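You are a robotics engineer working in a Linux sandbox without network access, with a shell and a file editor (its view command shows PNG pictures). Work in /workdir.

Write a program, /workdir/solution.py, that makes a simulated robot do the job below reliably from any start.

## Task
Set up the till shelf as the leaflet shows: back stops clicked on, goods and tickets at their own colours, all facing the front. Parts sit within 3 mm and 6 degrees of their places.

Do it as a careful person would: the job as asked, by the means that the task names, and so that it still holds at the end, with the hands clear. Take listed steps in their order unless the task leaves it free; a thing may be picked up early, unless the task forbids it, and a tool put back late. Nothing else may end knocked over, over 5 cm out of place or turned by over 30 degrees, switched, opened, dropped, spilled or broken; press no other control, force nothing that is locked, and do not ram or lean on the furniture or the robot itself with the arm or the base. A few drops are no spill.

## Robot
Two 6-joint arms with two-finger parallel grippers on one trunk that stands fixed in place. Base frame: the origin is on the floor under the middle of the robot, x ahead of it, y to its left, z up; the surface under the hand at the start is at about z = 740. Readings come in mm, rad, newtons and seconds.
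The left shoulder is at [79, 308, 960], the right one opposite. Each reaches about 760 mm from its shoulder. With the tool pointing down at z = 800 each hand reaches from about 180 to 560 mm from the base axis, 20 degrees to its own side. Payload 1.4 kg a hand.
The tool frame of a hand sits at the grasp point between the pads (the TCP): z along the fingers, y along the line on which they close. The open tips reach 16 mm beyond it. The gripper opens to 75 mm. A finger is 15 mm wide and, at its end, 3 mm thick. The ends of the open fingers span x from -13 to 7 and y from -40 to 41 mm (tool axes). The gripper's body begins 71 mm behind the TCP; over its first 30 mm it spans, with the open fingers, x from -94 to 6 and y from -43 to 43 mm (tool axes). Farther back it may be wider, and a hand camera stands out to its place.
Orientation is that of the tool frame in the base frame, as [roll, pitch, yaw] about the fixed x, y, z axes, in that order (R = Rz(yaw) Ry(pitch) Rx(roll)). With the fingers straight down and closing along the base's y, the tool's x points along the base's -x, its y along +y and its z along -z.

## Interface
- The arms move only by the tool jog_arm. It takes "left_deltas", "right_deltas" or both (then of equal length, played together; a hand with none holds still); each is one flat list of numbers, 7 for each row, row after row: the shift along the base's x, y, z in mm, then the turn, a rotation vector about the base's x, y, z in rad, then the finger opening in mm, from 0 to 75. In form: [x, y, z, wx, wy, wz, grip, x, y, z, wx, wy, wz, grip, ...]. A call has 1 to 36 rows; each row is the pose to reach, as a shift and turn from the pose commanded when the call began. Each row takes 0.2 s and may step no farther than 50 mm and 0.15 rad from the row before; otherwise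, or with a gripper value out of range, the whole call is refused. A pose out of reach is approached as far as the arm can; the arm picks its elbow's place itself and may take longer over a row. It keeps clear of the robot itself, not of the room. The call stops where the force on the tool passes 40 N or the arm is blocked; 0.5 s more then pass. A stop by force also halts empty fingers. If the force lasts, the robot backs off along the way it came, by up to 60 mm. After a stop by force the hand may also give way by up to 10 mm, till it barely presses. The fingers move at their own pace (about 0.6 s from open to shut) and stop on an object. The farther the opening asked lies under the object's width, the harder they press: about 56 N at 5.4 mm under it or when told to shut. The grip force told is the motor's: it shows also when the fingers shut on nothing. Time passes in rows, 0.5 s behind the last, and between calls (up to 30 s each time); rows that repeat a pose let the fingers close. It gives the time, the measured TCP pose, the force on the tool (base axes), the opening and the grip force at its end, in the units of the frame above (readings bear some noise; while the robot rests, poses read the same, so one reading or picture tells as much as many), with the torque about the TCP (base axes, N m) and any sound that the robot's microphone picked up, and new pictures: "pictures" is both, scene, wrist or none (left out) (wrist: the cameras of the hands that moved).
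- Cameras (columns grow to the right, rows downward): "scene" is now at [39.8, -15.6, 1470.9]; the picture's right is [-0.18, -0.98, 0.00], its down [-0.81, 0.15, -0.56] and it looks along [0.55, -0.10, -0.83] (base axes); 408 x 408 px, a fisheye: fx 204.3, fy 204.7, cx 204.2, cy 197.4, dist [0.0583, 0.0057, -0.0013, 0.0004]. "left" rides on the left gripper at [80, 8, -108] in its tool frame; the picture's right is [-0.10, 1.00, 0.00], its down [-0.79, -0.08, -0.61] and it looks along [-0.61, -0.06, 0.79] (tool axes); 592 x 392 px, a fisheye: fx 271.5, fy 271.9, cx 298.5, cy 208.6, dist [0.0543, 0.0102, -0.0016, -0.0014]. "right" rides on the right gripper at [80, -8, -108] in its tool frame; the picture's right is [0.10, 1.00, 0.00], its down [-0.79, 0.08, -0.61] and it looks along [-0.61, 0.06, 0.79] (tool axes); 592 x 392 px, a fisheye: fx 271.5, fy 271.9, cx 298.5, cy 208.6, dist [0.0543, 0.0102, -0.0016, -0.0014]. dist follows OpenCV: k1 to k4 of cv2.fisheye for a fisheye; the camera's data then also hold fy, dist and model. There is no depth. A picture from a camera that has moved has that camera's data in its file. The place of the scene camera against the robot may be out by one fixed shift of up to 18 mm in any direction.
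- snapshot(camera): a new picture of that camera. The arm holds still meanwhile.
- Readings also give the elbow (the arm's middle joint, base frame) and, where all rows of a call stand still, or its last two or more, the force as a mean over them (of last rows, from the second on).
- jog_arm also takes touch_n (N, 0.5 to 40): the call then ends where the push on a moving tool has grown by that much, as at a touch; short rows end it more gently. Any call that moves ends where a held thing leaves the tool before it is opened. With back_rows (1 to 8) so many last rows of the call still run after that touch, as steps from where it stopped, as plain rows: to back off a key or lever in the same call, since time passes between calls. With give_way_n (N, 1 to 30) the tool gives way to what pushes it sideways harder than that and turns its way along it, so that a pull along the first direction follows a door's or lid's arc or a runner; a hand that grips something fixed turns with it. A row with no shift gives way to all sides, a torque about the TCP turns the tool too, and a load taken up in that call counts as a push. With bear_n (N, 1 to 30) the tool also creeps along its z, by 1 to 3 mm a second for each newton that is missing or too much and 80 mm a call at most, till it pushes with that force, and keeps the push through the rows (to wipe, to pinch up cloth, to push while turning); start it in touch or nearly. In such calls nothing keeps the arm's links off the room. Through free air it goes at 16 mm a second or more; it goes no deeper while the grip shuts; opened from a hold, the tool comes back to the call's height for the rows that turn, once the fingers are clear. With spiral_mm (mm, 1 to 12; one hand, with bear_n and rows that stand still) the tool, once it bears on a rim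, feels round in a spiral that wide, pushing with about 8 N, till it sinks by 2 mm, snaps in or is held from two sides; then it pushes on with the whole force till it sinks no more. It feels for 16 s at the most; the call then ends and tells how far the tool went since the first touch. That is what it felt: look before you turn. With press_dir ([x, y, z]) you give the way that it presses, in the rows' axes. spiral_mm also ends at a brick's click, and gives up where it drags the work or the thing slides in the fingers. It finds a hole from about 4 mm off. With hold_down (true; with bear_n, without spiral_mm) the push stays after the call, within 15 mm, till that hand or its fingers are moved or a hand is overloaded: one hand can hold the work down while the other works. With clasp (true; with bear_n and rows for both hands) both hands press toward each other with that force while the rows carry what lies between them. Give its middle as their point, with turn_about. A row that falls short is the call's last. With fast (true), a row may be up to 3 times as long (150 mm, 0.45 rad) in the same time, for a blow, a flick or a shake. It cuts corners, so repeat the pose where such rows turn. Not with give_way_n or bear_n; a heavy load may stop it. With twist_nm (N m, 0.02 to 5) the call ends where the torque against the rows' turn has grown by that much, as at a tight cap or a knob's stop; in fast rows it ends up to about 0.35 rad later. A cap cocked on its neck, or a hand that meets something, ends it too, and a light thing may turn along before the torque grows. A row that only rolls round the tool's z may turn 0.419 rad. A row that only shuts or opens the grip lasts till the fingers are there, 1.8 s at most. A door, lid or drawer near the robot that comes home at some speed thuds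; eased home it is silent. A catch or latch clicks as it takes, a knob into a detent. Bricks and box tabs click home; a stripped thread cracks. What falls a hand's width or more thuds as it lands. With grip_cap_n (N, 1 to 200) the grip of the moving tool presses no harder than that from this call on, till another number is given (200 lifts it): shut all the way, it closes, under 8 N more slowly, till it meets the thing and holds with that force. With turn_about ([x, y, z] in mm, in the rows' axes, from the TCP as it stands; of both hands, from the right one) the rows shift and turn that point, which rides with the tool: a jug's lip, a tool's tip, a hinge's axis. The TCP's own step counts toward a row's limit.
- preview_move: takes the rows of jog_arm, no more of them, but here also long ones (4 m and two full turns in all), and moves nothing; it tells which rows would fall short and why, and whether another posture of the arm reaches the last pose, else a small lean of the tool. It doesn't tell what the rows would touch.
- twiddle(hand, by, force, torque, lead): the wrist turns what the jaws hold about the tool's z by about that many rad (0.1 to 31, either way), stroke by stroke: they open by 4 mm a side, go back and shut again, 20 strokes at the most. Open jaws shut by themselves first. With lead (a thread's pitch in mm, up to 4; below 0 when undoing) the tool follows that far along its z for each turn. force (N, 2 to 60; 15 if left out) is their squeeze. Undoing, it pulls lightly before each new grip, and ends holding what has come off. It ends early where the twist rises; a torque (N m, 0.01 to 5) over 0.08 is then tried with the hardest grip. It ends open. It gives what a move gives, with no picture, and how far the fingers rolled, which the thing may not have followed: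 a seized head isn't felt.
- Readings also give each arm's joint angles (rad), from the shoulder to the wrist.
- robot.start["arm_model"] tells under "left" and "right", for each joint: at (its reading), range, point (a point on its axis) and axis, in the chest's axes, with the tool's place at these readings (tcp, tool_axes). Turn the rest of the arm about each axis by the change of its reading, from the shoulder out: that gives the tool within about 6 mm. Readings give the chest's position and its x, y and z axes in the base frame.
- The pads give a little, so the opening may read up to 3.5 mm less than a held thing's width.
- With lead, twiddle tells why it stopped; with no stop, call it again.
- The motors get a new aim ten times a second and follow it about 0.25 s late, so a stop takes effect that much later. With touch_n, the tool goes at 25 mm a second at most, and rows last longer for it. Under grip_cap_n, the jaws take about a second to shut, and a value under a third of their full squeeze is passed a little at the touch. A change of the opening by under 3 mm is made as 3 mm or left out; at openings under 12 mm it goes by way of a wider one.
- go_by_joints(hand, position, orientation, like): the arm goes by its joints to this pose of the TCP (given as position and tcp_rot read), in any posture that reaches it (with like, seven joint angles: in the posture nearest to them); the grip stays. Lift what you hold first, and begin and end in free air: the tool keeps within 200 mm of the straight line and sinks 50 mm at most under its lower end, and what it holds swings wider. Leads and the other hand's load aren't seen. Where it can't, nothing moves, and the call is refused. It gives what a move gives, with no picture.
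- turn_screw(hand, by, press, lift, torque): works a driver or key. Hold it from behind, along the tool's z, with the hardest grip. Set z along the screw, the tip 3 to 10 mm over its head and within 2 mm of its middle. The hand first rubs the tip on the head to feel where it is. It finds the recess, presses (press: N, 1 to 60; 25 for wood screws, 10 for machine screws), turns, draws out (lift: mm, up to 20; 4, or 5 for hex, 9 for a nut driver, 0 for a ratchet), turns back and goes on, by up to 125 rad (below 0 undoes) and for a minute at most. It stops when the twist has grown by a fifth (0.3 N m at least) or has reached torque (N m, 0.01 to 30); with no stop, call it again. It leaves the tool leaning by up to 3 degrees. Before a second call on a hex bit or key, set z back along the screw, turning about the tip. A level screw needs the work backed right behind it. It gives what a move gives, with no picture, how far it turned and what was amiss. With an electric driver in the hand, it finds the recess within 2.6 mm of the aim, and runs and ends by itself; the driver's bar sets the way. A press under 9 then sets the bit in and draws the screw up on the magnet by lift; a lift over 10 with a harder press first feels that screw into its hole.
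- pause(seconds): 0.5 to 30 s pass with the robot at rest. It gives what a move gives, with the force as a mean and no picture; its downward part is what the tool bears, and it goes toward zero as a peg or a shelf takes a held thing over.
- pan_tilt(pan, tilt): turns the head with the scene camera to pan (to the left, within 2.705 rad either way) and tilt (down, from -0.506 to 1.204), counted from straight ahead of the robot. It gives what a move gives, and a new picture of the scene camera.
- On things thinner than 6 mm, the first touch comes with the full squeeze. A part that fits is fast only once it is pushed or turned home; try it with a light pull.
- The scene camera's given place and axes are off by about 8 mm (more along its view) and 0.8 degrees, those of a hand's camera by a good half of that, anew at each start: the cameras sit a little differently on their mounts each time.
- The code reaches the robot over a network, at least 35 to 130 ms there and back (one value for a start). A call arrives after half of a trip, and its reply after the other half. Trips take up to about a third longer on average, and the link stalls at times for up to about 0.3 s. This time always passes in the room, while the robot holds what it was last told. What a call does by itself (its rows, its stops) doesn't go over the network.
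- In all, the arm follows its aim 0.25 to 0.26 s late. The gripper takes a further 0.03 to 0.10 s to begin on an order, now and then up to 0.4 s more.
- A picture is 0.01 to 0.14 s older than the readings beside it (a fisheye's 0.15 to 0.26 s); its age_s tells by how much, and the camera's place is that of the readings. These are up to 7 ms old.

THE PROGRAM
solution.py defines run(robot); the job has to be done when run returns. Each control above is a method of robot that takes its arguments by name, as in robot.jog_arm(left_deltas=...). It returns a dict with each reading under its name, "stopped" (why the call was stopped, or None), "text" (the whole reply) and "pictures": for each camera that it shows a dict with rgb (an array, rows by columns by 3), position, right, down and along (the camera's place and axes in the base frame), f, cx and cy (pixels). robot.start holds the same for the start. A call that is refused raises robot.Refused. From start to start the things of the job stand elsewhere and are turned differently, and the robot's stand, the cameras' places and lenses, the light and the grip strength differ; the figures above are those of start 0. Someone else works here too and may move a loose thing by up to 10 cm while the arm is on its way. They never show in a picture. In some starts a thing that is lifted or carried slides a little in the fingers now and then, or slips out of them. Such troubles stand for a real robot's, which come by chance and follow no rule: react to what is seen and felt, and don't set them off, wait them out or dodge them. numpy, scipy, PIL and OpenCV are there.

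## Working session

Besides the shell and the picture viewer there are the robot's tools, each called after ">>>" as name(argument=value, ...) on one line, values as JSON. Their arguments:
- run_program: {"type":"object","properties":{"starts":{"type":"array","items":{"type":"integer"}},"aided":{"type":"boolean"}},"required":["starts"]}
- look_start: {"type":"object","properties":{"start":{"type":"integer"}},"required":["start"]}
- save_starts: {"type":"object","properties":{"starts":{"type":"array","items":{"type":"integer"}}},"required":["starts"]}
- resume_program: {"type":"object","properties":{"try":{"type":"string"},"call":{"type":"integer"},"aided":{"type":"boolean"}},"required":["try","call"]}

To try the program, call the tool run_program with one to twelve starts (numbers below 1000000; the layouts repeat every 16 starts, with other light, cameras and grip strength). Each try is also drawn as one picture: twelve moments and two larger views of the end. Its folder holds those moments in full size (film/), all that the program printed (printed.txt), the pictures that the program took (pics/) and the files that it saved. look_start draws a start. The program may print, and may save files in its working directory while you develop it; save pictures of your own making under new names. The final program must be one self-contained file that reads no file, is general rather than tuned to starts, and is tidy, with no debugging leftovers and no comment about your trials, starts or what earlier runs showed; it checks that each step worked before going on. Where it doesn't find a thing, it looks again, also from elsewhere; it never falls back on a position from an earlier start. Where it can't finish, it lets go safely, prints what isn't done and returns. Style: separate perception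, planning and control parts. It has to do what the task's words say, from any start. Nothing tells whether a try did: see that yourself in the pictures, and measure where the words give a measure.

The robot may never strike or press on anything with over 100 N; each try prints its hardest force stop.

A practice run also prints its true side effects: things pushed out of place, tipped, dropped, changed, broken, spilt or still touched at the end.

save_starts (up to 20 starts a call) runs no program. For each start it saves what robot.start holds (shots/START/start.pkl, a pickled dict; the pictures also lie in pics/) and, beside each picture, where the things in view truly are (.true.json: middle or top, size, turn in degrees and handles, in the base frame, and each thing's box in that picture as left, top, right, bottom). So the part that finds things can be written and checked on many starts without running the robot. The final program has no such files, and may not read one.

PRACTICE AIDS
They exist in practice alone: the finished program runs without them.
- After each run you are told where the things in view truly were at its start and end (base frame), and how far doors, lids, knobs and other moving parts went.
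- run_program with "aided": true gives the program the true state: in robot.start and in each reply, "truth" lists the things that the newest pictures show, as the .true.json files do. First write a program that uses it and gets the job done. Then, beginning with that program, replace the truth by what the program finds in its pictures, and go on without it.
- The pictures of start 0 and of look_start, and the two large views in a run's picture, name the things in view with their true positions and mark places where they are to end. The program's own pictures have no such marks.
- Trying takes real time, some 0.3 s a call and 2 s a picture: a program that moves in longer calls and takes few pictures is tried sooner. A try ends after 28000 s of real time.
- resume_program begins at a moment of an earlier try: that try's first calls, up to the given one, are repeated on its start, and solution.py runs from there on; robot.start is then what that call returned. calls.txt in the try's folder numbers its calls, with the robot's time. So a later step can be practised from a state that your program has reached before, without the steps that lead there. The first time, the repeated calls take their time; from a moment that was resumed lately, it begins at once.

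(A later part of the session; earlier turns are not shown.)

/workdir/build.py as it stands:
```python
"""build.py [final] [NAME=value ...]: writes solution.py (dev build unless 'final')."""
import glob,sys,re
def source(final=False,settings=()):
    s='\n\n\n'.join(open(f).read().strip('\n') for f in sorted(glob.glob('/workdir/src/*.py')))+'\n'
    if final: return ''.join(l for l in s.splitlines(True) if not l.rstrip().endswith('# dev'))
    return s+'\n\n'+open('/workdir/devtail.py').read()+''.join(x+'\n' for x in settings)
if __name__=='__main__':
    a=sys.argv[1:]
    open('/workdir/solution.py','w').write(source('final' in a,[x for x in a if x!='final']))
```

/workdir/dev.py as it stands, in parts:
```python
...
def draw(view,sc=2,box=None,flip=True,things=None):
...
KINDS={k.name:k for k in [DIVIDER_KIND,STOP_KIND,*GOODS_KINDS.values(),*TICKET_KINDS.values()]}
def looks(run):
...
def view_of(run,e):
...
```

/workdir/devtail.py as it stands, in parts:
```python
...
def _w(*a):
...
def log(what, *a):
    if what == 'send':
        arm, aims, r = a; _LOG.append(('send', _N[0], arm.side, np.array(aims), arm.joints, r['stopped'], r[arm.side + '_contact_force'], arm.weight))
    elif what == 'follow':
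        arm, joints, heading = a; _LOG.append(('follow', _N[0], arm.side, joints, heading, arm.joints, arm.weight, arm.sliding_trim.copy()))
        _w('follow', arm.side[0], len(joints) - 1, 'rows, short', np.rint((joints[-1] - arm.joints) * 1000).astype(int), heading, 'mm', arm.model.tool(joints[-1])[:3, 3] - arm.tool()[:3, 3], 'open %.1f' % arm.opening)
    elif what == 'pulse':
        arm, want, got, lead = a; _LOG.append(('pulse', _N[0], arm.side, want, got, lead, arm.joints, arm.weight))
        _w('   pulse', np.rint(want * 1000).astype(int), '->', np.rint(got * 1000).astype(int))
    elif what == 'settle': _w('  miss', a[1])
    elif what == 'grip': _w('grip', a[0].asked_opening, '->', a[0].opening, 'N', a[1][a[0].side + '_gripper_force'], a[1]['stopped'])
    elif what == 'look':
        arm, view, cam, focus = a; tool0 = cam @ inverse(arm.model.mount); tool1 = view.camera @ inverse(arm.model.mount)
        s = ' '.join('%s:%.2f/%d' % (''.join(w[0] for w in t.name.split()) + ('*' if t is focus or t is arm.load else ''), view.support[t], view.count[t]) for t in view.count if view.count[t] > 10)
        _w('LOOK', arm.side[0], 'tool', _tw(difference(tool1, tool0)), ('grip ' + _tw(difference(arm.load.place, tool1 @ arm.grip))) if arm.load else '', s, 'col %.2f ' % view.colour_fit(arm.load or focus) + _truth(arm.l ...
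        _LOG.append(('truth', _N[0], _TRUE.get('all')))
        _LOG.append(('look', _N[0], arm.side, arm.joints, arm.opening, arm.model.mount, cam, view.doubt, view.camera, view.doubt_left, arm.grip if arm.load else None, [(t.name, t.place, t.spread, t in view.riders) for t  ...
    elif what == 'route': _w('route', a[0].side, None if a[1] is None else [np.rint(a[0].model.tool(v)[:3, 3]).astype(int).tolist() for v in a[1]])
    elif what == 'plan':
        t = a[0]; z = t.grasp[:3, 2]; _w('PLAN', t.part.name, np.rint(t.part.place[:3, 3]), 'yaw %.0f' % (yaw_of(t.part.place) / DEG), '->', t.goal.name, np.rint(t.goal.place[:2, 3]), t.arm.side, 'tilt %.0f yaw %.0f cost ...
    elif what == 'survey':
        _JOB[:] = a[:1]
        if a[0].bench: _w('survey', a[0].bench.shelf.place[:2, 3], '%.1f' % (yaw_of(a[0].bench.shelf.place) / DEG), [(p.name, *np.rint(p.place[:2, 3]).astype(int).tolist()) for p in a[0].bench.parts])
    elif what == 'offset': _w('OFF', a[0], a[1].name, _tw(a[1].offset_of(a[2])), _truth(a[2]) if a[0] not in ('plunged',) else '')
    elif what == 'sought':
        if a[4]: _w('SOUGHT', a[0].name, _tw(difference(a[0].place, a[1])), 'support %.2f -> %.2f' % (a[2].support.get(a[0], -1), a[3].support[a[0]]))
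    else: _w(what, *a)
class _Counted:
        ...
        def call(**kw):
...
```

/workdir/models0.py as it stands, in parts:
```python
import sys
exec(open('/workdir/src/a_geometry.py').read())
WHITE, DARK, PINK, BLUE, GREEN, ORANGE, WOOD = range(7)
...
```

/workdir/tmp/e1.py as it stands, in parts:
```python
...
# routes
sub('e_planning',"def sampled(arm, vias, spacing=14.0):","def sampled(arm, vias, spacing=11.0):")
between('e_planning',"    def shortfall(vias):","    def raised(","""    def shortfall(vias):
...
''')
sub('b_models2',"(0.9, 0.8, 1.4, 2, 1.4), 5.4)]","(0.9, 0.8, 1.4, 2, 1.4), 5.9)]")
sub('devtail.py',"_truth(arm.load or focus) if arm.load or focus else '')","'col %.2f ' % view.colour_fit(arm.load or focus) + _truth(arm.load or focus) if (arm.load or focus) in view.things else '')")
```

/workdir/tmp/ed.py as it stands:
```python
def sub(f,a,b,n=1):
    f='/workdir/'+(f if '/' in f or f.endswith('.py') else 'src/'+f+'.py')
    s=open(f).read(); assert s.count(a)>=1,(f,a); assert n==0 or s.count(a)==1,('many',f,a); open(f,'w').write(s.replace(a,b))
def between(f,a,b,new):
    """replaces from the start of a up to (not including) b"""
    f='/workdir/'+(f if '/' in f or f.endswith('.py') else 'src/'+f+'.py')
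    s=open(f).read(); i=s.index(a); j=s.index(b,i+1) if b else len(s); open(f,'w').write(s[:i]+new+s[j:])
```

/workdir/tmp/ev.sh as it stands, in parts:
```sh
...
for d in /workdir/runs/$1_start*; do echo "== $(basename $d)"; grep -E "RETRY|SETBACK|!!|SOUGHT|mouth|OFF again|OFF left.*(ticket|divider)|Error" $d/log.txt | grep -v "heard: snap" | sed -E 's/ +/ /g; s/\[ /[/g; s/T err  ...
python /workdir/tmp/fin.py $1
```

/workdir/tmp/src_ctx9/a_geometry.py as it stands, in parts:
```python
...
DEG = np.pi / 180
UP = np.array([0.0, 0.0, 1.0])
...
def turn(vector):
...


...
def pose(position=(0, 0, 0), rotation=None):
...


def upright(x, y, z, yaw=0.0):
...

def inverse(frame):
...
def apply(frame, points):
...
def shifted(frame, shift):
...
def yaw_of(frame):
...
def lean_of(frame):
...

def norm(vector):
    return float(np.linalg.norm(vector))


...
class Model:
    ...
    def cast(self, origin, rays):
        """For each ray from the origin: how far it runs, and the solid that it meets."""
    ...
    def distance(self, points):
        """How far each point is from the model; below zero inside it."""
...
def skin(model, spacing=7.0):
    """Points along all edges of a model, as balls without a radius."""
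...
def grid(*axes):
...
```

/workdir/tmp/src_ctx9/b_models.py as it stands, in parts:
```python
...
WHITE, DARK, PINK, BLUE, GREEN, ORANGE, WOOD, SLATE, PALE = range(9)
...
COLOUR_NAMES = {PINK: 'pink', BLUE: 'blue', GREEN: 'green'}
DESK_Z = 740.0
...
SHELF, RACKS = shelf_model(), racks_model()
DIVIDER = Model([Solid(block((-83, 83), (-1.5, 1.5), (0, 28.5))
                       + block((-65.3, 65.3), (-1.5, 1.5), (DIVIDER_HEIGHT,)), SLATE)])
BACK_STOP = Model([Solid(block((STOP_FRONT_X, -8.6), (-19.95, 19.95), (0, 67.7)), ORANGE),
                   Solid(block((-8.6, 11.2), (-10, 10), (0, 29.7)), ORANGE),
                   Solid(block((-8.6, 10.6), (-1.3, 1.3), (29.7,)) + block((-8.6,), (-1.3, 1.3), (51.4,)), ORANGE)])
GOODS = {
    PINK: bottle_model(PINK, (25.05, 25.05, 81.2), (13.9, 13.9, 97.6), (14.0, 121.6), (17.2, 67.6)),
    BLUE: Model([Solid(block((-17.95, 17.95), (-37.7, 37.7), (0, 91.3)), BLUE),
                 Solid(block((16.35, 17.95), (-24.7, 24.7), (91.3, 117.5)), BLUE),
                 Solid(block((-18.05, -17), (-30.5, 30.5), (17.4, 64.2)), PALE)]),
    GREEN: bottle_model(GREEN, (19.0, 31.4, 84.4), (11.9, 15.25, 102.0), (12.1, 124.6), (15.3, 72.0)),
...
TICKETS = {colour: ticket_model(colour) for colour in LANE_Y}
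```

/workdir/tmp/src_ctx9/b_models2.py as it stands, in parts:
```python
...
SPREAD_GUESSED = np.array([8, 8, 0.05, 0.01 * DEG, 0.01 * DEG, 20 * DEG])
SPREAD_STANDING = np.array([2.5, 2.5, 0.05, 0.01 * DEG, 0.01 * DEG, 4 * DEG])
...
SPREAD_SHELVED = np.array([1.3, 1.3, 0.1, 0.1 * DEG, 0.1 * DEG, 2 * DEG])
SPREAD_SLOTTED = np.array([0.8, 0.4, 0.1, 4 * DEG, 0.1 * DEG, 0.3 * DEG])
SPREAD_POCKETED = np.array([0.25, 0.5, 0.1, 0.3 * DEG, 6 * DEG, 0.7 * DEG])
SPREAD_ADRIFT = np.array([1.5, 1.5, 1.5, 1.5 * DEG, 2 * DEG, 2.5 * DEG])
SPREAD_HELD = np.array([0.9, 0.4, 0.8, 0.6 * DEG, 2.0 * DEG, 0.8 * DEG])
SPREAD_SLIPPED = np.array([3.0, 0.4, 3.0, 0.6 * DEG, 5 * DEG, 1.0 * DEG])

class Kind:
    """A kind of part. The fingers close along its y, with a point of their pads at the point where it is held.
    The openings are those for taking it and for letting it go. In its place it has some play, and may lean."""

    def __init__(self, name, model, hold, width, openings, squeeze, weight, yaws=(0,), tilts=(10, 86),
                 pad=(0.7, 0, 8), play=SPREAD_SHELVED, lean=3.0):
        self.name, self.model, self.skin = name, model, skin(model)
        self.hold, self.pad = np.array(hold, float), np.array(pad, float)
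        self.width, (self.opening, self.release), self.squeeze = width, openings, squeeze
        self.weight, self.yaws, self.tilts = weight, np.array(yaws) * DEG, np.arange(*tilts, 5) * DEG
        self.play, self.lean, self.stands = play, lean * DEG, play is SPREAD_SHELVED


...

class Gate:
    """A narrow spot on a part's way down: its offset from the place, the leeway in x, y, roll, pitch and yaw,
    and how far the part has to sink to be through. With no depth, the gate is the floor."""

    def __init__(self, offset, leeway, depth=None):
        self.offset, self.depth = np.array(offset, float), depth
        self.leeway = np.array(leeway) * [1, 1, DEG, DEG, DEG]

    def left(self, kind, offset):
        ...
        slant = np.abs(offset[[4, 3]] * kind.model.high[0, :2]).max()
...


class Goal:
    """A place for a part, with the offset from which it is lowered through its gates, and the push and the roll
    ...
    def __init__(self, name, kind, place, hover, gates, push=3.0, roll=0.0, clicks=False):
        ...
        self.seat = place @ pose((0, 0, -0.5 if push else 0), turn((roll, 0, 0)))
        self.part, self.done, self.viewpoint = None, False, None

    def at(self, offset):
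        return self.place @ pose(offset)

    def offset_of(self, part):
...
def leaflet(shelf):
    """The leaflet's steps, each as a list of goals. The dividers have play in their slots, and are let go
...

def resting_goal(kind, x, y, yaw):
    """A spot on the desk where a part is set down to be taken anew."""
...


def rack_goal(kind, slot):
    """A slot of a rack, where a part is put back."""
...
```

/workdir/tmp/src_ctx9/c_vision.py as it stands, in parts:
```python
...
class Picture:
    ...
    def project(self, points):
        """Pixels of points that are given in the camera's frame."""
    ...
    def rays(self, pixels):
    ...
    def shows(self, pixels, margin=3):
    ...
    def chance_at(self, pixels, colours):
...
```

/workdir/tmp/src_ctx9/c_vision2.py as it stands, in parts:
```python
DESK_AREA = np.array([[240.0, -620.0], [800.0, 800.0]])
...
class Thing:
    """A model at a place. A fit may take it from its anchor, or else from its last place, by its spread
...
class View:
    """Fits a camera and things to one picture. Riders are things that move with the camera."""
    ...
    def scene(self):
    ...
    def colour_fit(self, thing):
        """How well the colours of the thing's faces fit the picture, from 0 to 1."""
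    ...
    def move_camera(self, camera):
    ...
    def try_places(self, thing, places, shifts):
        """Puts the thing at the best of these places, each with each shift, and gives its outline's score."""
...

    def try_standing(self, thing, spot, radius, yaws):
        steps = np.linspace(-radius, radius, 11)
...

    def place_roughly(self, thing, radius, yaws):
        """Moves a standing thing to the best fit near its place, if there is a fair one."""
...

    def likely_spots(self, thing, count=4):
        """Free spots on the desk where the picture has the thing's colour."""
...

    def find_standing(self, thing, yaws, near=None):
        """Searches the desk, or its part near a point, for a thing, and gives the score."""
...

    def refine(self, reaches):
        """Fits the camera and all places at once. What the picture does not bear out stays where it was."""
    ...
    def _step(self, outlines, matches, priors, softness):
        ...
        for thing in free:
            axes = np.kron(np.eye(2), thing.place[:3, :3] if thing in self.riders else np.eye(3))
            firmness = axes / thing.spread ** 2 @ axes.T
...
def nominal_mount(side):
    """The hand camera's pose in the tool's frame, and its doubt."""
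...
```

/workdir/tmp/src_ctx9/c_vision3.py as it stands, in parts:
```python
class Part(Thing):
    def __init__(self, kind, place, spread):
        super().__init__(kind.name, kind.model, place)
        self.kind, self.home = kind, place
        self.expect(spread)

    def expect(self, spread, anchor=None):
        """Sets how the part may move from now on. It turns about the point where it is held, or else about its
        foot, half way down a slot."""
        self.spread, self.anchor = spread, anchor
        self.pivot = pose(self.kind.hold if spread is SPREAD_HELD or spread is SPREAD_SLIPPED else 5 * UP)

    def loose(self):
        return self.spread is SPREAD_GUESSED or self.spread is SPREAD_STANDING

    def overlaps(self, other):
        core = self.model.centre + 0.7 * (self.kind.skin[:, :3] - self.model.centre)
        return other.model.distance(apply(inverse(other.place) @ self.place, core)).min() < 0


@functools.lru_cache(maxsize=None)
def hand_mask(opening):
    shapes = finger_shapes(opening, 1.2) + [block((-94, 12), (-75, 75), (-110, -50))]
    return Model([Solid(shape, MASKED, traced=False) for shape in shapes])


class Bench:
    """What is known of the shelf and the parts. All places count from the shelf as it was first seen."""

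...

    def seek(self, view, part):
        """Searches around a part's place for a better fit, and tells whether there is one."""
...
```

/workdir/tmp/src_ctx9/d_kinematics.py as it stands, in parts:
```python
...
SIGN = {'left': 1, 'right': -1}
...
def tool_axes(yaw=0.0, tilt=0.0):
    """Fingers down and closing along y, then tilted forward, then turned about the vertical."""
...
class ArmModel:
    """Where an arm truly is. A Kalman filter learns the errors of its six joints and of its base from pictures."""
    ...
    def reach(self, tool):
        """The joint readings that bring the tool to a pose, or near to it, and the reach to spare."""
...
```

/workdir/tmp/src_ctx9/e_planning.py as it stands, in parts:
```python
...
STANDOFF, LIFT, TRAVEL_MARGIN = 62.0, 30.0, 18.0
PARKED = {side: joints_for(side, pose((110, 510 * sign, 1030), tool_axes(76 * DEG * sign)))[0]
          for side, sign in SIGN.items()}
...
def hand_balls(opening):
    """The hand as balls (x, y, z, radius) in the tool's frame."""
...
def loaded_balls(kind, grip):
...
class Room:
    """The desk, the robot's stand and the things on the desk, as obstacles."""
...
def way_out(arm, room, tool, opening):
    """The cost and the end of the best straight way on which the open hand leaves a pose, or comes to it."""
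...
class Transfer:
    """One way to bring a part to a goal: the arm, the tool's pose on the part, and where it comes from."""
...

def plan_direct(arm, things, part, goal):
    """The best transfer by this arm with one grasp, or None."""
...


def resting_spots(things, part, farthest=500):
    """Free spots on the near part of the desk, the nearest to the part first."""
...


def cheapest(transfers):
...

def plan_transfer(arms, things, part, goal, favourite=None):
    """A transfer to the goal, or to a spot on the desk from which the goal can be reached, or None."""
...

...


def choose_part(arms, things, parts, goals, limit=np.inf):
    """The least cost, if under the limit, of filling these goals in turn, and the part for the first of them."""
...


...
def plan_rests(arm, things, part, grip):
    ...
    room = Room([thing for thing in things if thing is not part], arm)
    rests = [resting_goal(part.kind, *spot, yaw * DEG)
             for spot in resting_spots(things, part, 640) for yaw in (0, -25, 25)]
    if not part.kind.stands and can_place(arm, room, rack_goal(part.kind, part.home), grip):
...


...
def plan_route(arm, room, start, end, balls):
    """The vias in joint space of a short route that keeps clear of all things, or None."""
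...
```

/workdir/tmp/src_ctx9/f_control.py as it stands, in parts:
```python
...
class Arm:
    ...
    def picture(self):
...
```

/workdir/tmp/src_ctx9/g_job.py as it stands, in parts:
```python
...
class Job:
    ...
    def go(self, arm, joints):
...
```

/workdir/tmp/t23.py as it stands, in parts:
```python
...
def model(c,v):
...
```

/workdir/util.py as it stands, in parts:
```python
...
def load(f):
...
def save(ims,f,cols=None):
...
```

```bash
cd /workdir && cat > tmp/e50.py <<'E'
import sys; sys.path.insert(0,'/workdir/tmp')
from ed import *
# ---- models
sub('b_models2', """SPREAD_HELD =""", """SPREAD_FALLEN = np.array([4, 4, 8, 7 * DEG, 7 * DEG, 7 * DEG])
SPREAD_HELD =""")
between('b_models2', "class Kind:", "class Gate:", '''def standing(yaws):
    return [upright(0, 0, DESK_Z, yaw) for yaw in yaws]


def lying(model, rotation):
    """The pose of a model that is turned so, with its middle over the origin and its lowest point on the desk."""
    return pose(np.r_[-(rotation @ model.centre)[:2], DESK_Z - (model.points @ rotation[2]).min()], rotation)


class Kind:
    """A kind of part. The fingers close along its y, with a point of their pads at the point where it is held.
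    The openings are those for taking it and for letting it go. In its place it has some play, and may lean.
    Fallen over, it lies on one of so many sides."""

    def __init__(self, name, model, hold, width, openings, squeeze, weight, yaws=(0,), tilts=(10, 86),
                 pad=(0.7, 0, 8), play=SPREAD_SHELVED, lean=3.0, sides=2):
        self.name, self.model, self.skin = name, model, skin(model)
        self.hold, self.pad = np.array(hold, float), np.array(pad, float)
        self.width, (self.opening, self.release), self.squeeze = width, openings, squeeze
        self.weight, self.yaws, self.tilts = weight, np.array(yaws) * DEG, np.arange(*tilts, 5) * DEG
        self.play, self.lean, self.stands, self.capped = play, lean * DEG, play is SPREAD_SHELVED, len(yaws) > 1
        self.fallen = [lying(model, turn(heading * UP) @ turn((0, -np.pi / 2, 0)) @ turn(side * UP))
                       for heading in ALL_YAWS for side in np.arange(sides) * 2 * np.pi / sides]


ALL_YAWS = np.arange(-180, 180, 20) * DEG
CAP_YAWS = (0, -12, 12, -24, 24, -36, 36)
DIVIDER_KIND = Kind('divider', DIVIDER, (-22, 0, 41), 3.0, (26, 18), 200, 0.25, play=SPREAD_SLOTTED, lean=8)
STOP_KIND = Kind('back stop', BACK_STOP, (-10, 0, 62), 39.8, (62, 44), 200, 0.15, sides=4)
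GOODS_KINDS = {
    BLUE: Kind('blue box', GOODS[BLUE], (17.1, 0, 108), 49.8, (72, 62), 22, 0.3, sides=4),
    GREEN: Kind('green bottle', GOODS[GREEN], (0, 0, 115), 23.9, (54, 40), 45, 1.0, CAP_YAWS),
    PINK: Kind('pink bottle', GOODS[PINK], (0, 0, 111), 28.1, (58, 44), 45, 1.0, CAP_YAWS, sides=6),
}
TICKET_KINDS = {colour: Kind(COLOUR_NAMES[colour] + ' ticket', TICKETS[colour], (2.3, 0, 28), 48.0, (57, 66), 35, 0.0,
                             tilts=(38, 54), pad=(-5.4, 0, 16), play=SPREAD_POCKETED, lean=2.4)
                for colour in (BLUE, GREEN, PINK)}


''')
sub('b_models2', """        self.part, self.done, self.viewpoint = None, False, None

    def at(self, offset):
        return self.place @ pose(offset)
""", """        self.part, self.done, self.viewpoint = None, False, None

    def at(self, offset):
        return shifted(self.place, turn(yaw_of(self.place) * UP) @ offset)
""")
between('b_models2', "def resting_goal", "def rack_goal", '''def resting_goal(kind, spot, stance):
    """A spot on the desk where a part is set down to be taken anew."""
    return Goal('desk', kind, shifted(stance, (*spot, 0)), (0, 0, 22), [Gate((0, 0, 0), (6, 6, 2, 2, 6))], 2.0)


''')
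sub('a_geometry', '''def norm(vector):''', '''def lies(frame):
    return lean_of(frame) > 15 * DEG


def norm(vector):''')
# ---- planning
between('e_planning', "def plan_direct", "def resting_spots", '''def grasp_at(kind, yaw, tilt):
    return pose(kind.hold, tool_axes(yaw, tilt)) @ pose(-kind.pad)


def front_grasps(goal):
    """The grasps, each with a cost, in which the hand camera sees a part's front and the shelf under it."""
    return [(abs(tilt - 22 * DEG) / (5 * DEG) + (max(tilt - 38 * DEG, 0) / (5 * DEG)) ** 2 + abs(yaw) / (10 * DEG),
             grasp_at(goal.kind, yaw, tilt)) for yaw, tilt in itertools.product(goal.kind.yaws, goal.kind.tilts)
            if not (goal.clicks and tilt > 46 * DEG)]


def free_grasps(arm, things, part):
    """The grasps from any side that this arm has on a part, each with a cost."""
    room, kind = Room(things, arm), part.kind
    grasps = [grasp_at(kind, yaw * DEG, tilt * DEG)
              for yaw in range(0, 360, 15 if kind.capped else 180) for tilt in np.arange(-86.25, 87, 7.5)]
    return [(2 * np.abs(arm.reach(part.place @ grasp)[0][4:]).sum(), grasp) for grasp in grasps
            if (part.place @ grasp)[2, 2] < 0 <= arm.reach(part.place @ grasp)[1]
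            and abs((part.place @ grasp)[2, 1]) < 0.35 and way_out(arm, room, part.place @ grasp, kind.opening)[0] < 60]


def plan_direct(arm, things, part, goal, grasps):
    """The best transfer by this arm with one of these grasps, or None."""
    kind, best, options = part.kind, None, []
    others = [thing for thing in things if thing is not part]
    before, after = Room(things, arm), Room(others + [Thing(kind.name, kind.model, goal.place)], arm)
    ends = [goal.place, goal.at(goal.hover), part.place, shifted(part.place, LIFT * UP)]
    for cost, grasp in grasps:
        spares = list(itertools.takewhile(lambda spare: spare >= 0, (arm.reach(end @ grasp)[1] for end in ends)))
        if len(spares) == len(ends):
            options.append((cost + max(25 - min(spares), 0) ** 2 / 100, grasp))
    for cost, grasp in sorted(options, key=lambda option: option[0]):
        if best and cost >= best.cost:
            break
        taking, standoff = way_out(arm, before, part.place @ grasp, kind.opening)
        if taking < np.inf:
            cost += taking + way_out(arm, after, goal.place @ grasp, kind.release)[0]
            if cost < (best.cost if best else np.inf):
                best = Transfer(arm, part, goal, grasp, standoff, cost)
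    return best


''')
between('e_planning', "def plan_transfer", "def choose_part", '''def plan_righting(arms, things, part):
    """A transfer on the desk that stands a part up or turns it toward the front, or None.
    A part that cannot be stood up from where it lies is laid crosswise near the robot."""
    kind, spots = part.kind, resting_spots(things, part, 600)
    grasps = {arm: free_grasps(arm, things, part) for arm in arms}
    worst = np.inf if lies(part.place) else abs(yaw_of(part.place)) - 20 * DEG
    choices = [(standing({-yaw, yaw}), spots[:80:2]) for yaw in np.arange(0, 181, 22.5) * DEG if yaw < worst]
    if lies(part.place):
        crosswise = [Rotation.align_vectors([(0, side, 0), UP], [UP, part.place[2, :3]], (np.inf, 1))[0]
                     for side in (-1, 1)]
        for slant in (0, 30, -30, 60, -60):
            choices.append(([lying(kind.model, turn(slant * DEG * UP) @ rotation.as_matrix())
                             for rotation in crosswise], spots[spots[:, 0] < 480][:40:2]))
    for stances, spots in choices:
        best = cheapest(plan_direct(arm, things, part, resting_goal(kind, spot, stance), grasps[arm])
                        for arm in arms if grasps[arm] for spot in spots for stance in stances)
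        if best and best.cost < 80:
            return best
    return None


def plan_transfer(arms, things, part, goal, favourite=None):
    """A transfer to the goal, or to a spot on the desk that is a step toward it, or None."""
    def best_of(things, part, goal):
        transfers = list(filter(None, (plan_direct(arm, things, part, goal, front_grasps(goal)) for arm in arms)))
        for transfer in transfers:
            transfer.cost += 6 * (favourite is not None and transfer.arm is not favourite)
        return cheapest(transfers)

    if part.kind.stands and (lies(part.place) or abs(yaw_of(part.place)) > 95 * DEG):
        return plan_righting(arms, things, part)
    direct = best_of(things, part, goal)
    if direct:
        return direct
    relays, others = [], [thing for thing in things if thing is not part]
    spots = resting_spots(things, part)
    for spot in spots[np.argsort(np.linalg.norm(spots - (part.place[:2, 3] + goal.place[:2, 3]) / 2, axis=1))]:
        rest = resting_goal(part.kind, spot, upright(0, 0, DESK_Z, yaw_of(goal.place)))
        rested = Part(part.kind, rest.place, None)
        second = best_of(others + [rested], rested, goal)
        first = second and best_of(things, part, rest)
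        if first:
            first.cost += second.cost + 40
            relays.append(first)
            if len(relays) == 6:
                break
    if not relays and part.kind.stands and abs(yaw_of(part.place)) > 50 * DEG:
        return plan_righting(arms, things, part)
    return cheapest(relays)


''')
sub('e_planning', """    rests = [resting_goal(part.kind, *spot, yaw * DEG)
             for spot in resting_spots(things, part, 640) for yaw in (0, -25, 25)]""",
"""    rests = [resting_goal(part.kind, spot, stance)
             for spot in resting_spots(things, part, 640) for stance in standing(np.array([0, -25, 25]) * DEG)]""")
E
python tmp/e50.py && cat > tmp/t20.py <<'E'
"""offline: random fallen poses -> chain of transfers"""
import sys; sys.path.insert(0,'/workdir')
from dev import *
LAY=pickle.load(open('tmp/layouts.pkl','rb'))
SH={s:(534,-50) for s in range(16)}; SH.update({s:(534,-100) for s in (1,4,14)}); SH.update({s:(484,300) for s in (5,6,10,15)})
KN={'hand gel bottle':GOODS_KINDS[GREEN],'bubble mix bottle':GOODS_KINDS[PINK],'cotton bud box':GOODS_KINDS[BLUE],**{COLOUR_NAMES[c]+' price ticket':k for c,k in TICKET_KINDS.items()}}
for seed in range(int(sys.argv[1]),int(sys.argv[2])):
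    rng=np.random.default_rng(seed); s=int(rng.integers(16)); col=(BLUE,GREEN,PINK)[seed%3]; kind=GOODS_KINDS[col]
    t0=time.time(); sh=upright(SH[s][0]+6,SH[s][1],740); steps=leaflet(sh); goals=sum(steps,[])
    parts=[Part(KN[t['name']],upright(*t['centre'][:2],t['foot_top_z'][0],(t['yaw']+90)*DEG),None) for t in LAY[s] if t['name'] in KN]
    mine=[p for p in parts if p.kind is kind][rng.integers(2)]; parts.remove(mine)
    things=[Thing('shelf',SHELF,sh),Thing('racks',RACKS,sh)]+parts+[Thing(g.name,g.kind.model,g.place) for g in steps[0]+steps[1]]
    g=[g for g in steps[2] if g.kind is kind][0]
    while True:
        h=rng.uniform(-180,180); side={BLUE:0,GREEN:180*rng.integers(2),PINK:rng.uniform(0,360)}[col]
        xy=mine.home[:2,3]+rng.uniform(0,.6)*(np.array([430,SH[s][1]])-mine.home[:2,3])+rng.normal(0,50,2)
        mine.place=shifted(lying(kind.model,turn(h*DEG*UP)@turn((0,-np.pi/2,0))@turn(side*DEG*UP)),(*xy,0))
        if all(t.model.distance(apply(inverse(t.place)@mine.place,kind.skin[:,:3])).min()>2 for t in things): break
    things.append(mine); arms=[ArmModel(x,nominal_mount(x)[0]) for x in SIGN]; out=[]; ok=False
    for k in range(6):
        tr=plan_transfer(arms,things,mine,g)
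        if tr is None: out.append('NONE'); break
        a=tr.arm; t1=mine.place@tr.grasp; t2=tr.goal.place@tr.grasp
        txt='[%s t%.0f>%.0f c%.0f %s %s'%(a.side[0].upper(),np.arccos(-t1[2,2])/DEG,np.arccos(-t2[2,2])/DEG,tr.cost,np.rint(tr.goal.place[:2,3]).astype(int),'lie' if lies(tr.goal.place) else 'y%.0f'%(yaw_of(tr.goal.place)/DEG))
        if plan_route(a,Room(things,a),PARKED[a.side],a.reach(tr.standoff)[0],hand_balls(kind.opening)) is None: txt+=' !go'
        rest=[t for t in things if t is not mine]
        if plan_route(a,Room(rest,a),a.reach(shifted(t1,LIFT*UP))[0],a.reach(tr.goal.at(tr.goal.hover)@tr.grasp)[0],loaded_balls(kind,inverse(tr.grasp))) is None: txt+=' !carry'
        mine.place=tr.goal.place; out.append(txt+']')
        if tr.goal is g: ok=True; out[-1]='OK'; break
    print(seed,kind.name[:5],np.rint(xy).astype(int),'h%.0f'%h,' '.join(out),'%.0fs'%(time.time()-t0),flush=True)
E
(timeout 550 python tmp/t20.py 0 24 > tmp/o1.txt 2>&1 & timeout 550 python tmp/t20.py 24 48 > tmp/o2.txt 2>&1; wait); cat tmp/o1.txt tmp/o2.txt
```

```text
0 blue  [ 414 -342] h129 [R t11>79 c5 [350 160] y-68] OK 2s
1 green [ 535 -331] h162 NONE 0s
2 pink  [ 554 -247] h172 NONE 0s
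3 blue  [ 739 -218] h71 NONE 0s
4 green [ 567 -364] h-69 NONE 0s
5 pink  [619 -21] h111 NONE 0s
6 blue  [ 355 -347] h-1 [R t4>4 c28 [ 390 -301] lie] [R t11>79 c6 [350 120] y-68] OK 2s
7 green [448  28] h143 [R t15>86 c15 [ 590 -400] y0] OK 1s
8 pink  [ 368 -233] h-145 NONE 0s
9 blue  [331 199] h-77 [L t56>34 c14 [350 -40] y45] OK 2s
10 green [ 550 -325] h-86 [R t19>79 c28 [ 350 -480] y45] OK 3s
11 pink  [ 523 -222] h-0 [R t20>20 c38 [350 -19] lie] [R t32>64 c10 [350 160] y-22] OK 4s
12 blue  [ 705 -174] h108 NONE 0s
13 green [ 501 -451] h-150 [R t15>86 c21 [ 590 -480] y0] OK 2s
14 pink  [ 738 -305] h78 NONE 0s
15 blue  [ 385 -418] h12 [R t19>71 c22 [350  80] y-68] OK 1s
16 green [ 557 -321] h165 NONE 0s
17 pink  [ 740 -401] h151 NONE 0s
18 blue  [ 735 -240] h147 NONE 0s
19 green [ 358 -178] h153 [R t15>86 c29 [350 240] y-45] OK 3s
20 pink  [ 508 -300] h-14 [R t9>9 c28 [350 -19] lie] [R t49>41 c8 [350   0] y0] OK 5s
21 blue  [ 424 -354] h163 NONE 0s
22 green [ 367 -138] h-108 [L t30>64 c22 [350 600] y0] OK 3s
23 pink  [ 650 -381] h45 [R t49>41 c9 [ 350 -240] y0] OK 2s
24 blue  [637  89] h81 NONE 0s
25 green [ 381 -192] h21 [L t15>86 c18 [590 440] y0] OK 6s
26 pink  [ 560 -234] h-59 [R t12>79 c36 [350 -80] y-112] [L t79>79 c1 [390 360] y0] OK 9s
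27 blue  [ 446 -444] h-56 [R t56>34 c12 [350 -40] y-45] OK 1s
28 green [522 -89] h131 [R t15>86 c15 [ 590 -440] y0] OK 2s
29 pink  [ 544 -274] h2 [R t21>71 c10 [ 350 -160] y0] OK 2s
30 blue  [ 700 -195] h-26 NONE 0s
31 green [ 574 -352] h74 [R t11>79 c7 [350  80] y-68] OK 5s
32 pink  [ 519 -353] h-43 [R t30>64 c7 [350   0] y-135] [L t4>4 c1 [350 240] y0] OK 8s
33 blue  [ 651 -252] h9 NONE 0s
34 green [ 401 -223] h134 [R t15>86 c62 [350 280] y-45] OK 5s
35 pink  [ 526 -346] h172 NONE 0s
36 blue  [615 123] h135 NONE 0s
37 green [ 556 -445] h58 [R t50>41 c23 [ 350 -440] y45] OK 3s
38 pink  [ 517 -223] h85 [R t13>79 c6 [ 350 -480] y0] OK 3s
39 blue  [353 196] h106 NONE 0s
40 green [ 553 -315] h-165 NONE 0s
41 pink  [574   4] h-121 NONE 0s
42 blue  [ 374 -381] h-22 [R t11>79 c24 [350   0] y-68] OK 1s
43 green [ 480 -335] h122 [R t4>86 c5 [350 160] y-68] OK 6s
44 pink  [530  86] h-87 [L t12>86 c27 [ 350 -200] y68] [R t20>20 c43 [350 -80] y0] OK 10s
45 blue  [ 354 -351] h-160 NONE 0s
46 green [ 448 -352] h-8 [R t24>71 c32 [350  80] y-45] OK 2s
47 pink  [ 662 -310] h129 NONE 0s
```

```bash
cd /workdir && cat > tmp/e51.py <<'E'
import sys; sys.path.insert(0,'/workdir/tmp')
from ed import *
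between('e_planning', "def free_grasps", "def plan_direct", '''def free_grasps(arm, things, part):
    """The grasps from any side that this arm has on a part, each with a cost."""
    room, kind, grasps = Room(things, arm), part.kind, []
    for yaw, tilt in grid(np.arange(0, 360, 15 if kind.capped else 180), np.arange(-140, 141, 5)) * DEG:
        grasp = grasp_at(kind, yaw, tilt)
        tool = part.place @ grasp
        if tool[2, 2] < -0.1 and abs(tool[2, 1]) < 0.4:
            joints, spare = arm.reach(tool)
            if spare >= 0 and way_out(arm, room, tool, kind.opening)[0] < 60:
                grasps.append((2 * np.abs(joints[4:]).sum() + 10 * abs(tool[2, 1]) + 2 * tilt ** 2, grasp))
    return sorted(grasps, key=lambda grasp: grasp[0])[:40]


''')
between('e_planning', "def plan_righting", "def plan_transfer", '''def plan_righting(arms, things, part):
    """A transfer on the desk that stands a part up or turns it toward the front, or None.
    A part that cannot be stood up from where it lies is laid down nearer, with its top toward the side."""
    kind, spots = part.kind, resting_spots(things, part, 600)
    grasps = {arm: free_grasps(arm, things, part) for arm in arms}
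    worst = np.inf if lies(part.place) else abs(yaw_of(part.place)) - 20 * DEG
    choices = [(standing({-yaw, yaw}), spots[:100:3]) for yaw in np.arange(0, 181, 22.5) * DEG if yaw < worst]
    if lies(part.place):
        flat = Rotation.align_vectors([(-1, 0, 0), UP], [UP, part.place[2, :3]], (np.inf, 1))[0].as_matrix()
        choices += [([lying(kind.model, turn(side * heading * DEG * UP) @ flat) for side in (-1, 1)],
                     spots[spots[:, 0] < 480][:60:3]) for heading in (70, 100, 40, 130, 160)]
    for stances, spots in choices:
        transfers = list(filter(None, (plan_direct(arm, things, part, resting_goal(kind, spot, stance), grasps[arm])
                                       for arm in arms if grasps[arm] for spot in spots for stance in stances)))
        for transfer in transfers:
            transfer.cost += norm((transfer.goal.place - part.place)[:2, 3]) / 25
        if transfers and cheapest(transfers).cost < 80:
            return cheapest(transfers)
    return None


''')
E
python tmp/e51.py && sed -i "s/^    things.append(mine); arms/    things=[t for t in things if t not in parts or not t.kind.stands or len(sys.argv)<4]\n    things.append(mine); arms/; s/if tr is None: out.append('NONE'); break/if tr is None: out.append('NONE %s'%[(len(free_grasps(a,things,mine)),len(free_grasps(a,[mine],mine))) for a in arms]); break/" tmp/t20.py && (timeout 550 python tmp/t20.py 0 24 free > tmp/o1.txt 2>&1 & timeout 550 python tmp/t20.py 24 48 free > tmp/o2.txt 2>&1; wait); cat tmp/o1.txt tmp/o2.txt
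```

```text
0 blue  [ 414 -342] h129 [R t15>75 c24 [350  80] y-68] OK 1s
1 green [ 535 -331] h162 [R t20>20 c10 [ 491 -301] lie] [R t42>50 c36 [ 350 -480] y45] OK 3s
2 pink  [ 554 -247] h172 [R t20>20 c13 [ 491 -223] lie] [R t45>45 c10 [ 510 -280] y0] OK 3s
3 blue  [ 739 -218] h71 NONE [(0, 0), (0, 0)] 0s
4 green [ 567 -364] h-69 [R t33>60 c44 [350 -40] y-45] OK 2s
5 pink  [619 -21] h111 NONE [(0, 0), (0, 0)] 0s
6 blue  [ 355 -347] h-1 [R t0>0 c30 [ 410 -375] lie] [L t55>35 c24 [350 -40] y45] OK 2s
7 green [448  28] h143 [R t16>85 c22 [430  40] y0] OK 1s
8 pink  [ 368 -233] h-145 [R t15>75 c12 [ 430 -400] y0] OK 1s
9 blue  [331 199] h-77 [L t55>35 c22 [350 -40] y45] OK 1s
10 green [ 550 -325] h-86 [R t10>80 c9 [ 550 -400] y0] OK 1s
11 pink  [ 523 -222] h-0 [R t53>40 c22 [ 350 -120] y-22] OK 2s
12 blue  [ 705 -174] h108 NONE [(0, 0), (0, 0)] 0s
13 green [ 501 -451] h-150 [R t16>85 c27 [ 550 -480] y0] OK 1s
14 pink  [ 738 -305] h78 NONE [(0, 0), (0, 0)] 0s
15 blue  [ 385 -418] h12 [R t15>75 c29 [350   0] y-68] OK 1s
16 green [ 557 -321] h165 [R t25>25 c12 [ 491 -341] lie] [R t45>45 c18 [ 430 -480] y68] OK 3s
17 pink  [ 740 -401] h151 NONE [(0, 0), (0, 0)] 0s
18 blue  [ 735 -240] h147 NONE [(0, 0), (0, 0)] 0s
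19 green [ 358 -178] h153 [R t15>75 c12 [350   0] y-68] OK 2s
20 pink  [ 508 -300] h-14 [R t50>40 c18 [350 -40] y0] OK 3s
21 blue  [ 424 -354] h163 [R t5>85 c39 [350 120] y-68] OK 2s
22 green [ 367 -138] h-108 [R t15>75 c14 [ 510 -320] y0] OK 3s
23 pink  [ 650 -381] h45 [R t51>40 c13 [ 590 -400] y0] OK 1s
24 blue  [637  89] h81 NONE [(0, 0), (0, 0)] 0s
25 green [ 381 -192] h21 [L t18>80 c46 [550 360] y0] OK 5s
26 pink  [ 560 -234] h-59 [R t24>75 c27 [ 390 -440] y68] OK 3s
27 blue  [ 446 -444] h-56 [R t55>35 c31 [350 -40] y-45] OK 1s
28 green [522 -89] h131 [R t16>85 c22 [510   0] y0] OK 1s
29 pink  [ 544 -274] h2 [R t51>40 c10 [ 510 -360] y0] OK 1s
30 blue  [ 700 -195] h-26 NONE [(0, 0), (0, 4)] 0s
31 green [ 574 -352] h74 [R t52>40 c38 [ 390 -480] y45] OK 1s
32 pink  [ 519 -353] h-43 [R t50>40 c7 [ 510 -400] y0] OK 1s
33 blue  [ 651 -252] h9 [R t55>35 c43 [350   0] y-45] OK 2s
34 green [ 401 -223] h134 [R t18>80 c40 [350  40] y-45] OK 2s
35 pink  [ 526 -346] h172 [R t15>15 c10 [ 451 -303] lie] [R t52>40 c20 [ 350 -200] y-45] OK 3s
36 blue  [615 123] h135 NONE [(0, 3), (0, 0)] 0s
37 green [ 556 -445] h58 [R t52>40 c38 [ 350 -400] y45] OK 1s
38 pink  [ 517 -223] h85 [R t45>45 c12 [ 510 -280] y0] OK 2s
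39 blue  [353 196] h106 [R t55>35 c21 [350  40] y-45] OK 1s
40 green [ 553 -315] h-165 [R t20>20 c12 [ 451 -339] lie] [R t15>75 c9 [ 470 -320] y0] OK 5s
41 pink  [574   4] h-121 [R t50>50 c45 [491 -97] lie] [L t38>55 c15 [ 390 -120] y0] OK 2s
42 blue  [ 374 -381] h-22 [R t15>75 c29 [350   0] y-68] OK 1s
43 green [ 480 -335] h122 [R t5>85 c26 [350  80] y-68] OK 3s
44 pink  [530  86] h-87 [L t15>75 c19 [390 -80] y45] OK 2s
45 blue  [ 354 -351] h-160 [R t20>70 c23 [350   0] y-68] OK 1s
46 green [ 448 -352] h-8 [R t42>50 c31 [ 350 -480] y45] OK 1s
47 pink  [ 662 -310] h129 [R t35>35 c34 [ 491 -343] lie] [R t45>45 c8 [ 510 -360] y0] OK 2s
```

```bash
cd /workdir && cat > tmp/e52.py <<'E'
import sys; sys.path.insert(0,'/workdir/tmp')
from ed import *
between('c_vision2', "    def try_standing", "    def place_roughly", '''    def try_stances(self, thing, spot, radius, stances):
        steps = np.linspace(-radius, radius, 11)
        return self.try_places(thing, [shifted(stance, (*spot, 0)) for stance in stances], grid(steps, steps, [0]))

    def try_standing(self, thing, spot, radius, yaws):
        return self.try_stances(thing, spot, radius, standing(yaws))

''')
sub('c_vision2', '''    def find_standing(self, thing, yaws, near=None):''', '''    def stray_spots(self, model, count=3):
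        """Spots on the desk under patches of a model's colour that none of the things accounts for."""
        spots = grid(*(np.arange(low, high, 6.0) for low, high in DESK_AREA.T), [DESK_Z + 30])
        pixels = self.picture.project(apply(inverse(self.camera), spots))
        chosen = np.flatnonzero(self.picture.shows(pixels) & (self.picture.chance_at(pixels, model.colours[0]) > 0.6))
        for shift in grid([-2, 2], [-2, 2]):
            colours = cast(self.scene(), self.camera, self.picture.rays(pixels[chosen] + shift))[3]
            chosen = chosen[colours != model.colours[0]]
        spots, found = spots[chosen[:2000], :2], []
        while len(found) < count and len(spots):
            near = np.linalg.norm(spots[:, None] - spots, axis=2) < 65
            patch = near[near.sum(1).argmax()]
            if patch.sum() < 12:
                break
            found.append(spots[patch].mean(0))
            spots = spots[~patch]
        return found

    def find_standing(self, thing, yaws, near=None):''')
sub('c_vision2', "            axes = np.kron(np.eye(2), thing.place[:3, :3] if thing in self.riders else np.eye(3))",
 "            axes = np.kron(np.eye(2), (thing.place @ thing.pivot)[:3, :3] if thing in self.riders else np.eye(3))")
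between('c_vision3', "class Part(Thing):", "    def overlaps", '''class Part(Thing):
    """A thing to be put on the shelf. Its hold is the point where it is held, with y from finger to finger."""

    def __init__(self, kind, place, spread):
        super().__init__(kind.name, kind.model, place)
        self.kind, self.home, self.hold = kind, place, pose(kind.hold)
        self.expect(spread)

    def expect(self, spread, anchor=None):
        """Sets how the part may move from now on. It turns about its hold, about its middle if it has fallen,
        or else about its foot, half way down a slot."""
        self.spread, self.anchor = spread, anchor
        if spread is SPREAD_HELD or spread is SPREAD_SLIPPED:
            self.pivot = self.hold
        else:
            self.pivot = pose(self.model.centre if spread is SPREAD_FALLEN else 5 * UP)

    def loose(self):
        return any(self.spread is spread for spread in (SPREAD_GUESSED, SPREAD_STANDING, SPREAD_FALLEN))

    def astray(self):
        """Whether it lies, or stands turned away."""
        return lies(self.place) or abs(yaw_of(self.place)) > 55 * DEG

    def middle(self):
        return apply(self.place, self.model.centre)

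''')
sub('c_vision3', '''    def seek(self, view, part):''', '''    def locate(self, view, part, near=None):
        """Puts a part at its best fit among all ways to stand or lie on the desk, and tells whether it has one."""
        others = [thing for thing in view.things if thing not in view.riders and thing is not part]
        rest, fits = View(view.picture, view.camera, view.doubt_left, others, view.riders), []
        guesses = [(spot, standing(ALL_YAWS), SPREAD_GUESSED) for spot in rest.likely_spots(part, 3)]
        guesses += [(spot, part.kind.fallen, SPREAD_FALLEN) for spot in rest.stray_spots(part.model)]
        for spot, stances, spread in guesses:
            if near is None or norm(spot - near[:2]) < 160:
                trial = View(view.picture, view.camera, view.doubt_left, others + [part], view.riders, [part])
                trial.try_stances(part, spot, 30 if spread is SPREAD_FALLEN else 20, stances)
                part.expect(spread)
                trial.refine((12, 12, 10, 10, 8, 8, 6, 6, 4, 3, 2, 1.5))
                if trial.shows(part) and trial.colour_fit(part) > 0.6:
                    fits.append((trial.support[part] + trial.colour_fit(part), part.place, spread))
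                log('located', part, spot, trial)  # dev
                trial.move_camera(view.camera)
        if fits:
            _, part.place, spread = max(fits, key=lambda fit: fit[0])
            part.expect(spread)
        return bool(fits)

    def seek(self, view, part):''')
sub('devtail.py', "    elif what == 'sought':", """    elif what == 'located':
        p, spot, v = a; _w('  locate', p.name, np.rint(spot), '->', p.middle(), 'top', p.place[:3, 2].round(2).tolist(), 'back', p.place[:3, 0].round(2).tolist(), 'support %.2f/%d col %.2f' % (v.support.get(p, -1), v.count.get(p, 0), v.colour_fit(p)))
    elif what == 'sought':""")
E
python tmp/e52.py && cat > tmp/t21.py <<'E'
"""t21.py run kind call...: locate in logged looks"""
import sys; sys.path.insert(0,'/workdir')
from dev import *
import dev
dev._w=lambda *a: print(*a)
run=sys.argv[1]; kind=KINDS[sys.argv[2]]; L=looks(run); ims=[]
for n in map(int,sys.argv[3:]):
    v=view_of(run,L[n]); v.doubt_left=L[n][9]
    sh=[t for t in v.things if t.name=='shelf']
    f=[t for t in v.things if t.name==kind.name and t not in v.riders and getattr(t,'loose',lambda:0)() is not None]
    for t in f:
        if v.colour_fit(t)<0.75 and abs(t.place[2,3]-740)<1: v.things.remove(t)
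    p=Part(kind,pose(),SPREAD_GUESSED); t0=time.time(); print('call',n)
    ok=Bench.locate(None,v,p); print(ok,'%.1fs'%(time.time()-t0))
    v.things.append(p); ims.append(draw(v,2,things=[p]) if ok else cv2.resize(v.picture.rgb,None,fx=2,fy=2)[::-1,::-1].copy())
util.save([cv2.resize(i,None,fx=.6,fy=.6,interpolation=cv2.INTER_AREA) for i in ims],'tmp/a.png',2)
E
grep -n "LOOK.*bb\*" runs/029_start79/log.txt | awk '$2>290' | cut -c1-140 | head -12; grep "LOOK.*bb\*" runs/027_start35/log.txt | awk '$1>280' | cut -c1-140 | head
```

```text
532: 301  476.0 LOOK l tool [-0.3  0.1  0.1] [ 0.5 -0.0 -0.3]  s:0.69/167 d:0.41/35 gb:0.94/140 gb:0.99/26 pb:0.98/106 bs:0.91/14 bb*:0.11/1
535: 303  479.4 LOOK l tool [ 1.3 -0.0  0.5] [-0.1 -0.1 -0.0]  s:0.77/213 d:0.52/54 d:0.90/13 gb:0.99/94 gb:0.84/116 pb:0.90/114 pb:0.94/66 
543: 309  492.1 LOOK l tool [-1.2 -0.8 -1.1] [ 0.1  0.3 -0.0]  s:0.67/160 d:0.40/38 gb:0.94/139 gb:0.91/23 pb:0.97/111 bs:0.92/14 bb*:0.13/1
546: 311  495.5 LOOK l tool [1.0 0.4 0.7] [-0.1 -0.2  0.0]  s:0.79/198 d:0.50/54 d:1.00/12 gb:0.99/100 gb:0.82/112 pb:0.91/116 pb:0.94/72 bb
554: 317  508.1 LOOK l tool [-1.1 -0.2 -1.2] [ 0.1  0.3 -0.0]  s:0.68/159 d:0.41/37 gb:0.90/141 pb:0.97/106 bs:0.92/12 bb*:0.11/125 col 0.72
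557: 319  511.6 LOOK l tool [0.9 0.3 0.8] [-0.1 -0.3  0.1]  s:0.79/227 d:0.56/54 d:0.99/14 gb:0.98/95 gb:0.82/116 pb:0.90/118 pb:0.97/66 bb:
674: 390  641.7 LOOK l tool [ 0.1  1.8 -0.9] [0.3 0.1 0.0]  s:0.70/168 d:0.44/39 gb:1.00/16 bs:0.85/13 bb*:0.06/185 col 0.63 
677: 392  645.1 LOOK l tool [0.4 0.7 0.6] [-0.0 -0.1  0.1]  s:0.82/192 d:0.51/55 gb:0.80/118 pb:0.95/62 pb:0.94/57 bb:0.98/108 bb*:0.04/126 
685: 398  657.7 LOOK l tool [-0.6 -1.2 -1.1] [ 0.1  0.1 -0.1]  s:0.71/161 d:0.41/37 gb:0.92/25 bs:0.93/14 bb*:0.09/184 col 0.63 
688: 400  661.4 LOOK l tool [ 0.4 -0.1  1.3] [-0.1 -0.2 -0.1]  s:0.85/186 d:0.50/54 gb:0.81/123 pb:0.95/50 pb:0.98/56 bb:0.96/108 gb:0.77/12
696: 406  673.9 LOOK l tool [-0.4  0.1 -1.7] [0.1 0.2 0.1]  s:0.69/163 d:0.43/37 gb:0.96/26 bs:0.93/14 bb*:0.13/187 col 0.63 
699: 408  677.4 LOOK l tool [0.8 0.3 1.0] [-0.1 -0.2  0.1]  s:0.82/187 d:0.51/54 gb:0.81/120 pb:0.93/52 pb:0.94/55 bb:0.94/109 gb:0.78/127 b
 319  441.2 LOOK r tool [-0.6 -0.1 -0.8] [0.1 0.1 0.1]  s:0.71/115 d:0.66/44 d:0.66/20 gb:0.80/97 pb:0.81/47 pb:0.96/24 bb:0.87/55 bs:0.95/1
 321  444.4 LOOK r tool [-0.8 -0.4 -0.1] [-0.1  0.2 -0.2]  s:0.81/260 d:0.46/34 d:0.69/30 bt:0.51/15 gt:0.67/18 pt:0.90/18 gb:0.97/74 gb:0.9
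 327  456.1 LOOK r tool [ 0.7 -0.4  1.1] [-0.1 -0.2  0.0]  s:0.85/137 d:0.58/38 d:0.79/13 gb:0.84/97 pb:0.89/113 bb:0.93/44 bs:0.81/17 bb*:0
 329  459.2 LOOK r tool [ 0.8  1.8 -0.2] [ 0.2 -0.1  0.1]  s:0.85/243 d:0.39/25 d:0.58/25 bt:0.63/16 gt:0.77/17 pt:0.82/19 gb:0.81/121 gb:0.
 335  470.7 LOOK r tool [-0.6 -0.8  0.7] [-0.2 -0.0 -0.0]  s:0.88/165 d:0.44/69 d:0.61/34 gt:0.65/12 gb:0.86/91 pb:1.00/42 pb:0.92/114 bb:0.
 337  473.9 LOOK r tool [ 0.9  0.7 -0.1] [ 0.2 -0.1 -0.0]  s:0.86/240 d:0.47/25 d:0.71/22 bt:0.65/17 gt:0.76/18 pt:0.85/19 gb:0.83/122 gb:0.
 452  620.7 LOOK r tool [0.5 1.2 1.6] [ 0.2 -0.3 -0.1]  s:0.84/141 d:0.56/31 d:0.86/15 gb:0.82/85 gb:0.84/83 pb:0.97/42 pb:0.75/12 bb:0.87/3
 454  623.9 LOOK r tool [0.2 0.7 0.8] [ 0.1 -0.2 -0.1]  s:0.81/225 d:0.79/11 d:0.68/19 bt:0.59/17 gt:0.68/19 gb:0.96/76 gb:0.85/36 pb:0.96/3
 466  640.8 LOOK r tool [-2.1  0.7 -1.0] [-0.2  0.4  0.0]  s:0.63/128 d:0.70/17 bb*:0.04/197 col 0.54 T err [-36.7  25.4  40.7] yaw -45/22 t
 468  644.4 LOOK r tool [ 1.9 -0.0  1.2] [ 0.1 -0.5 -0.0]  s:0.83/246 d:0.53/21 d:0.50/24 bt:0.56/17 gt:0.78/19 gb:0.91/80 gb:0.92/59 pb:1.0
```

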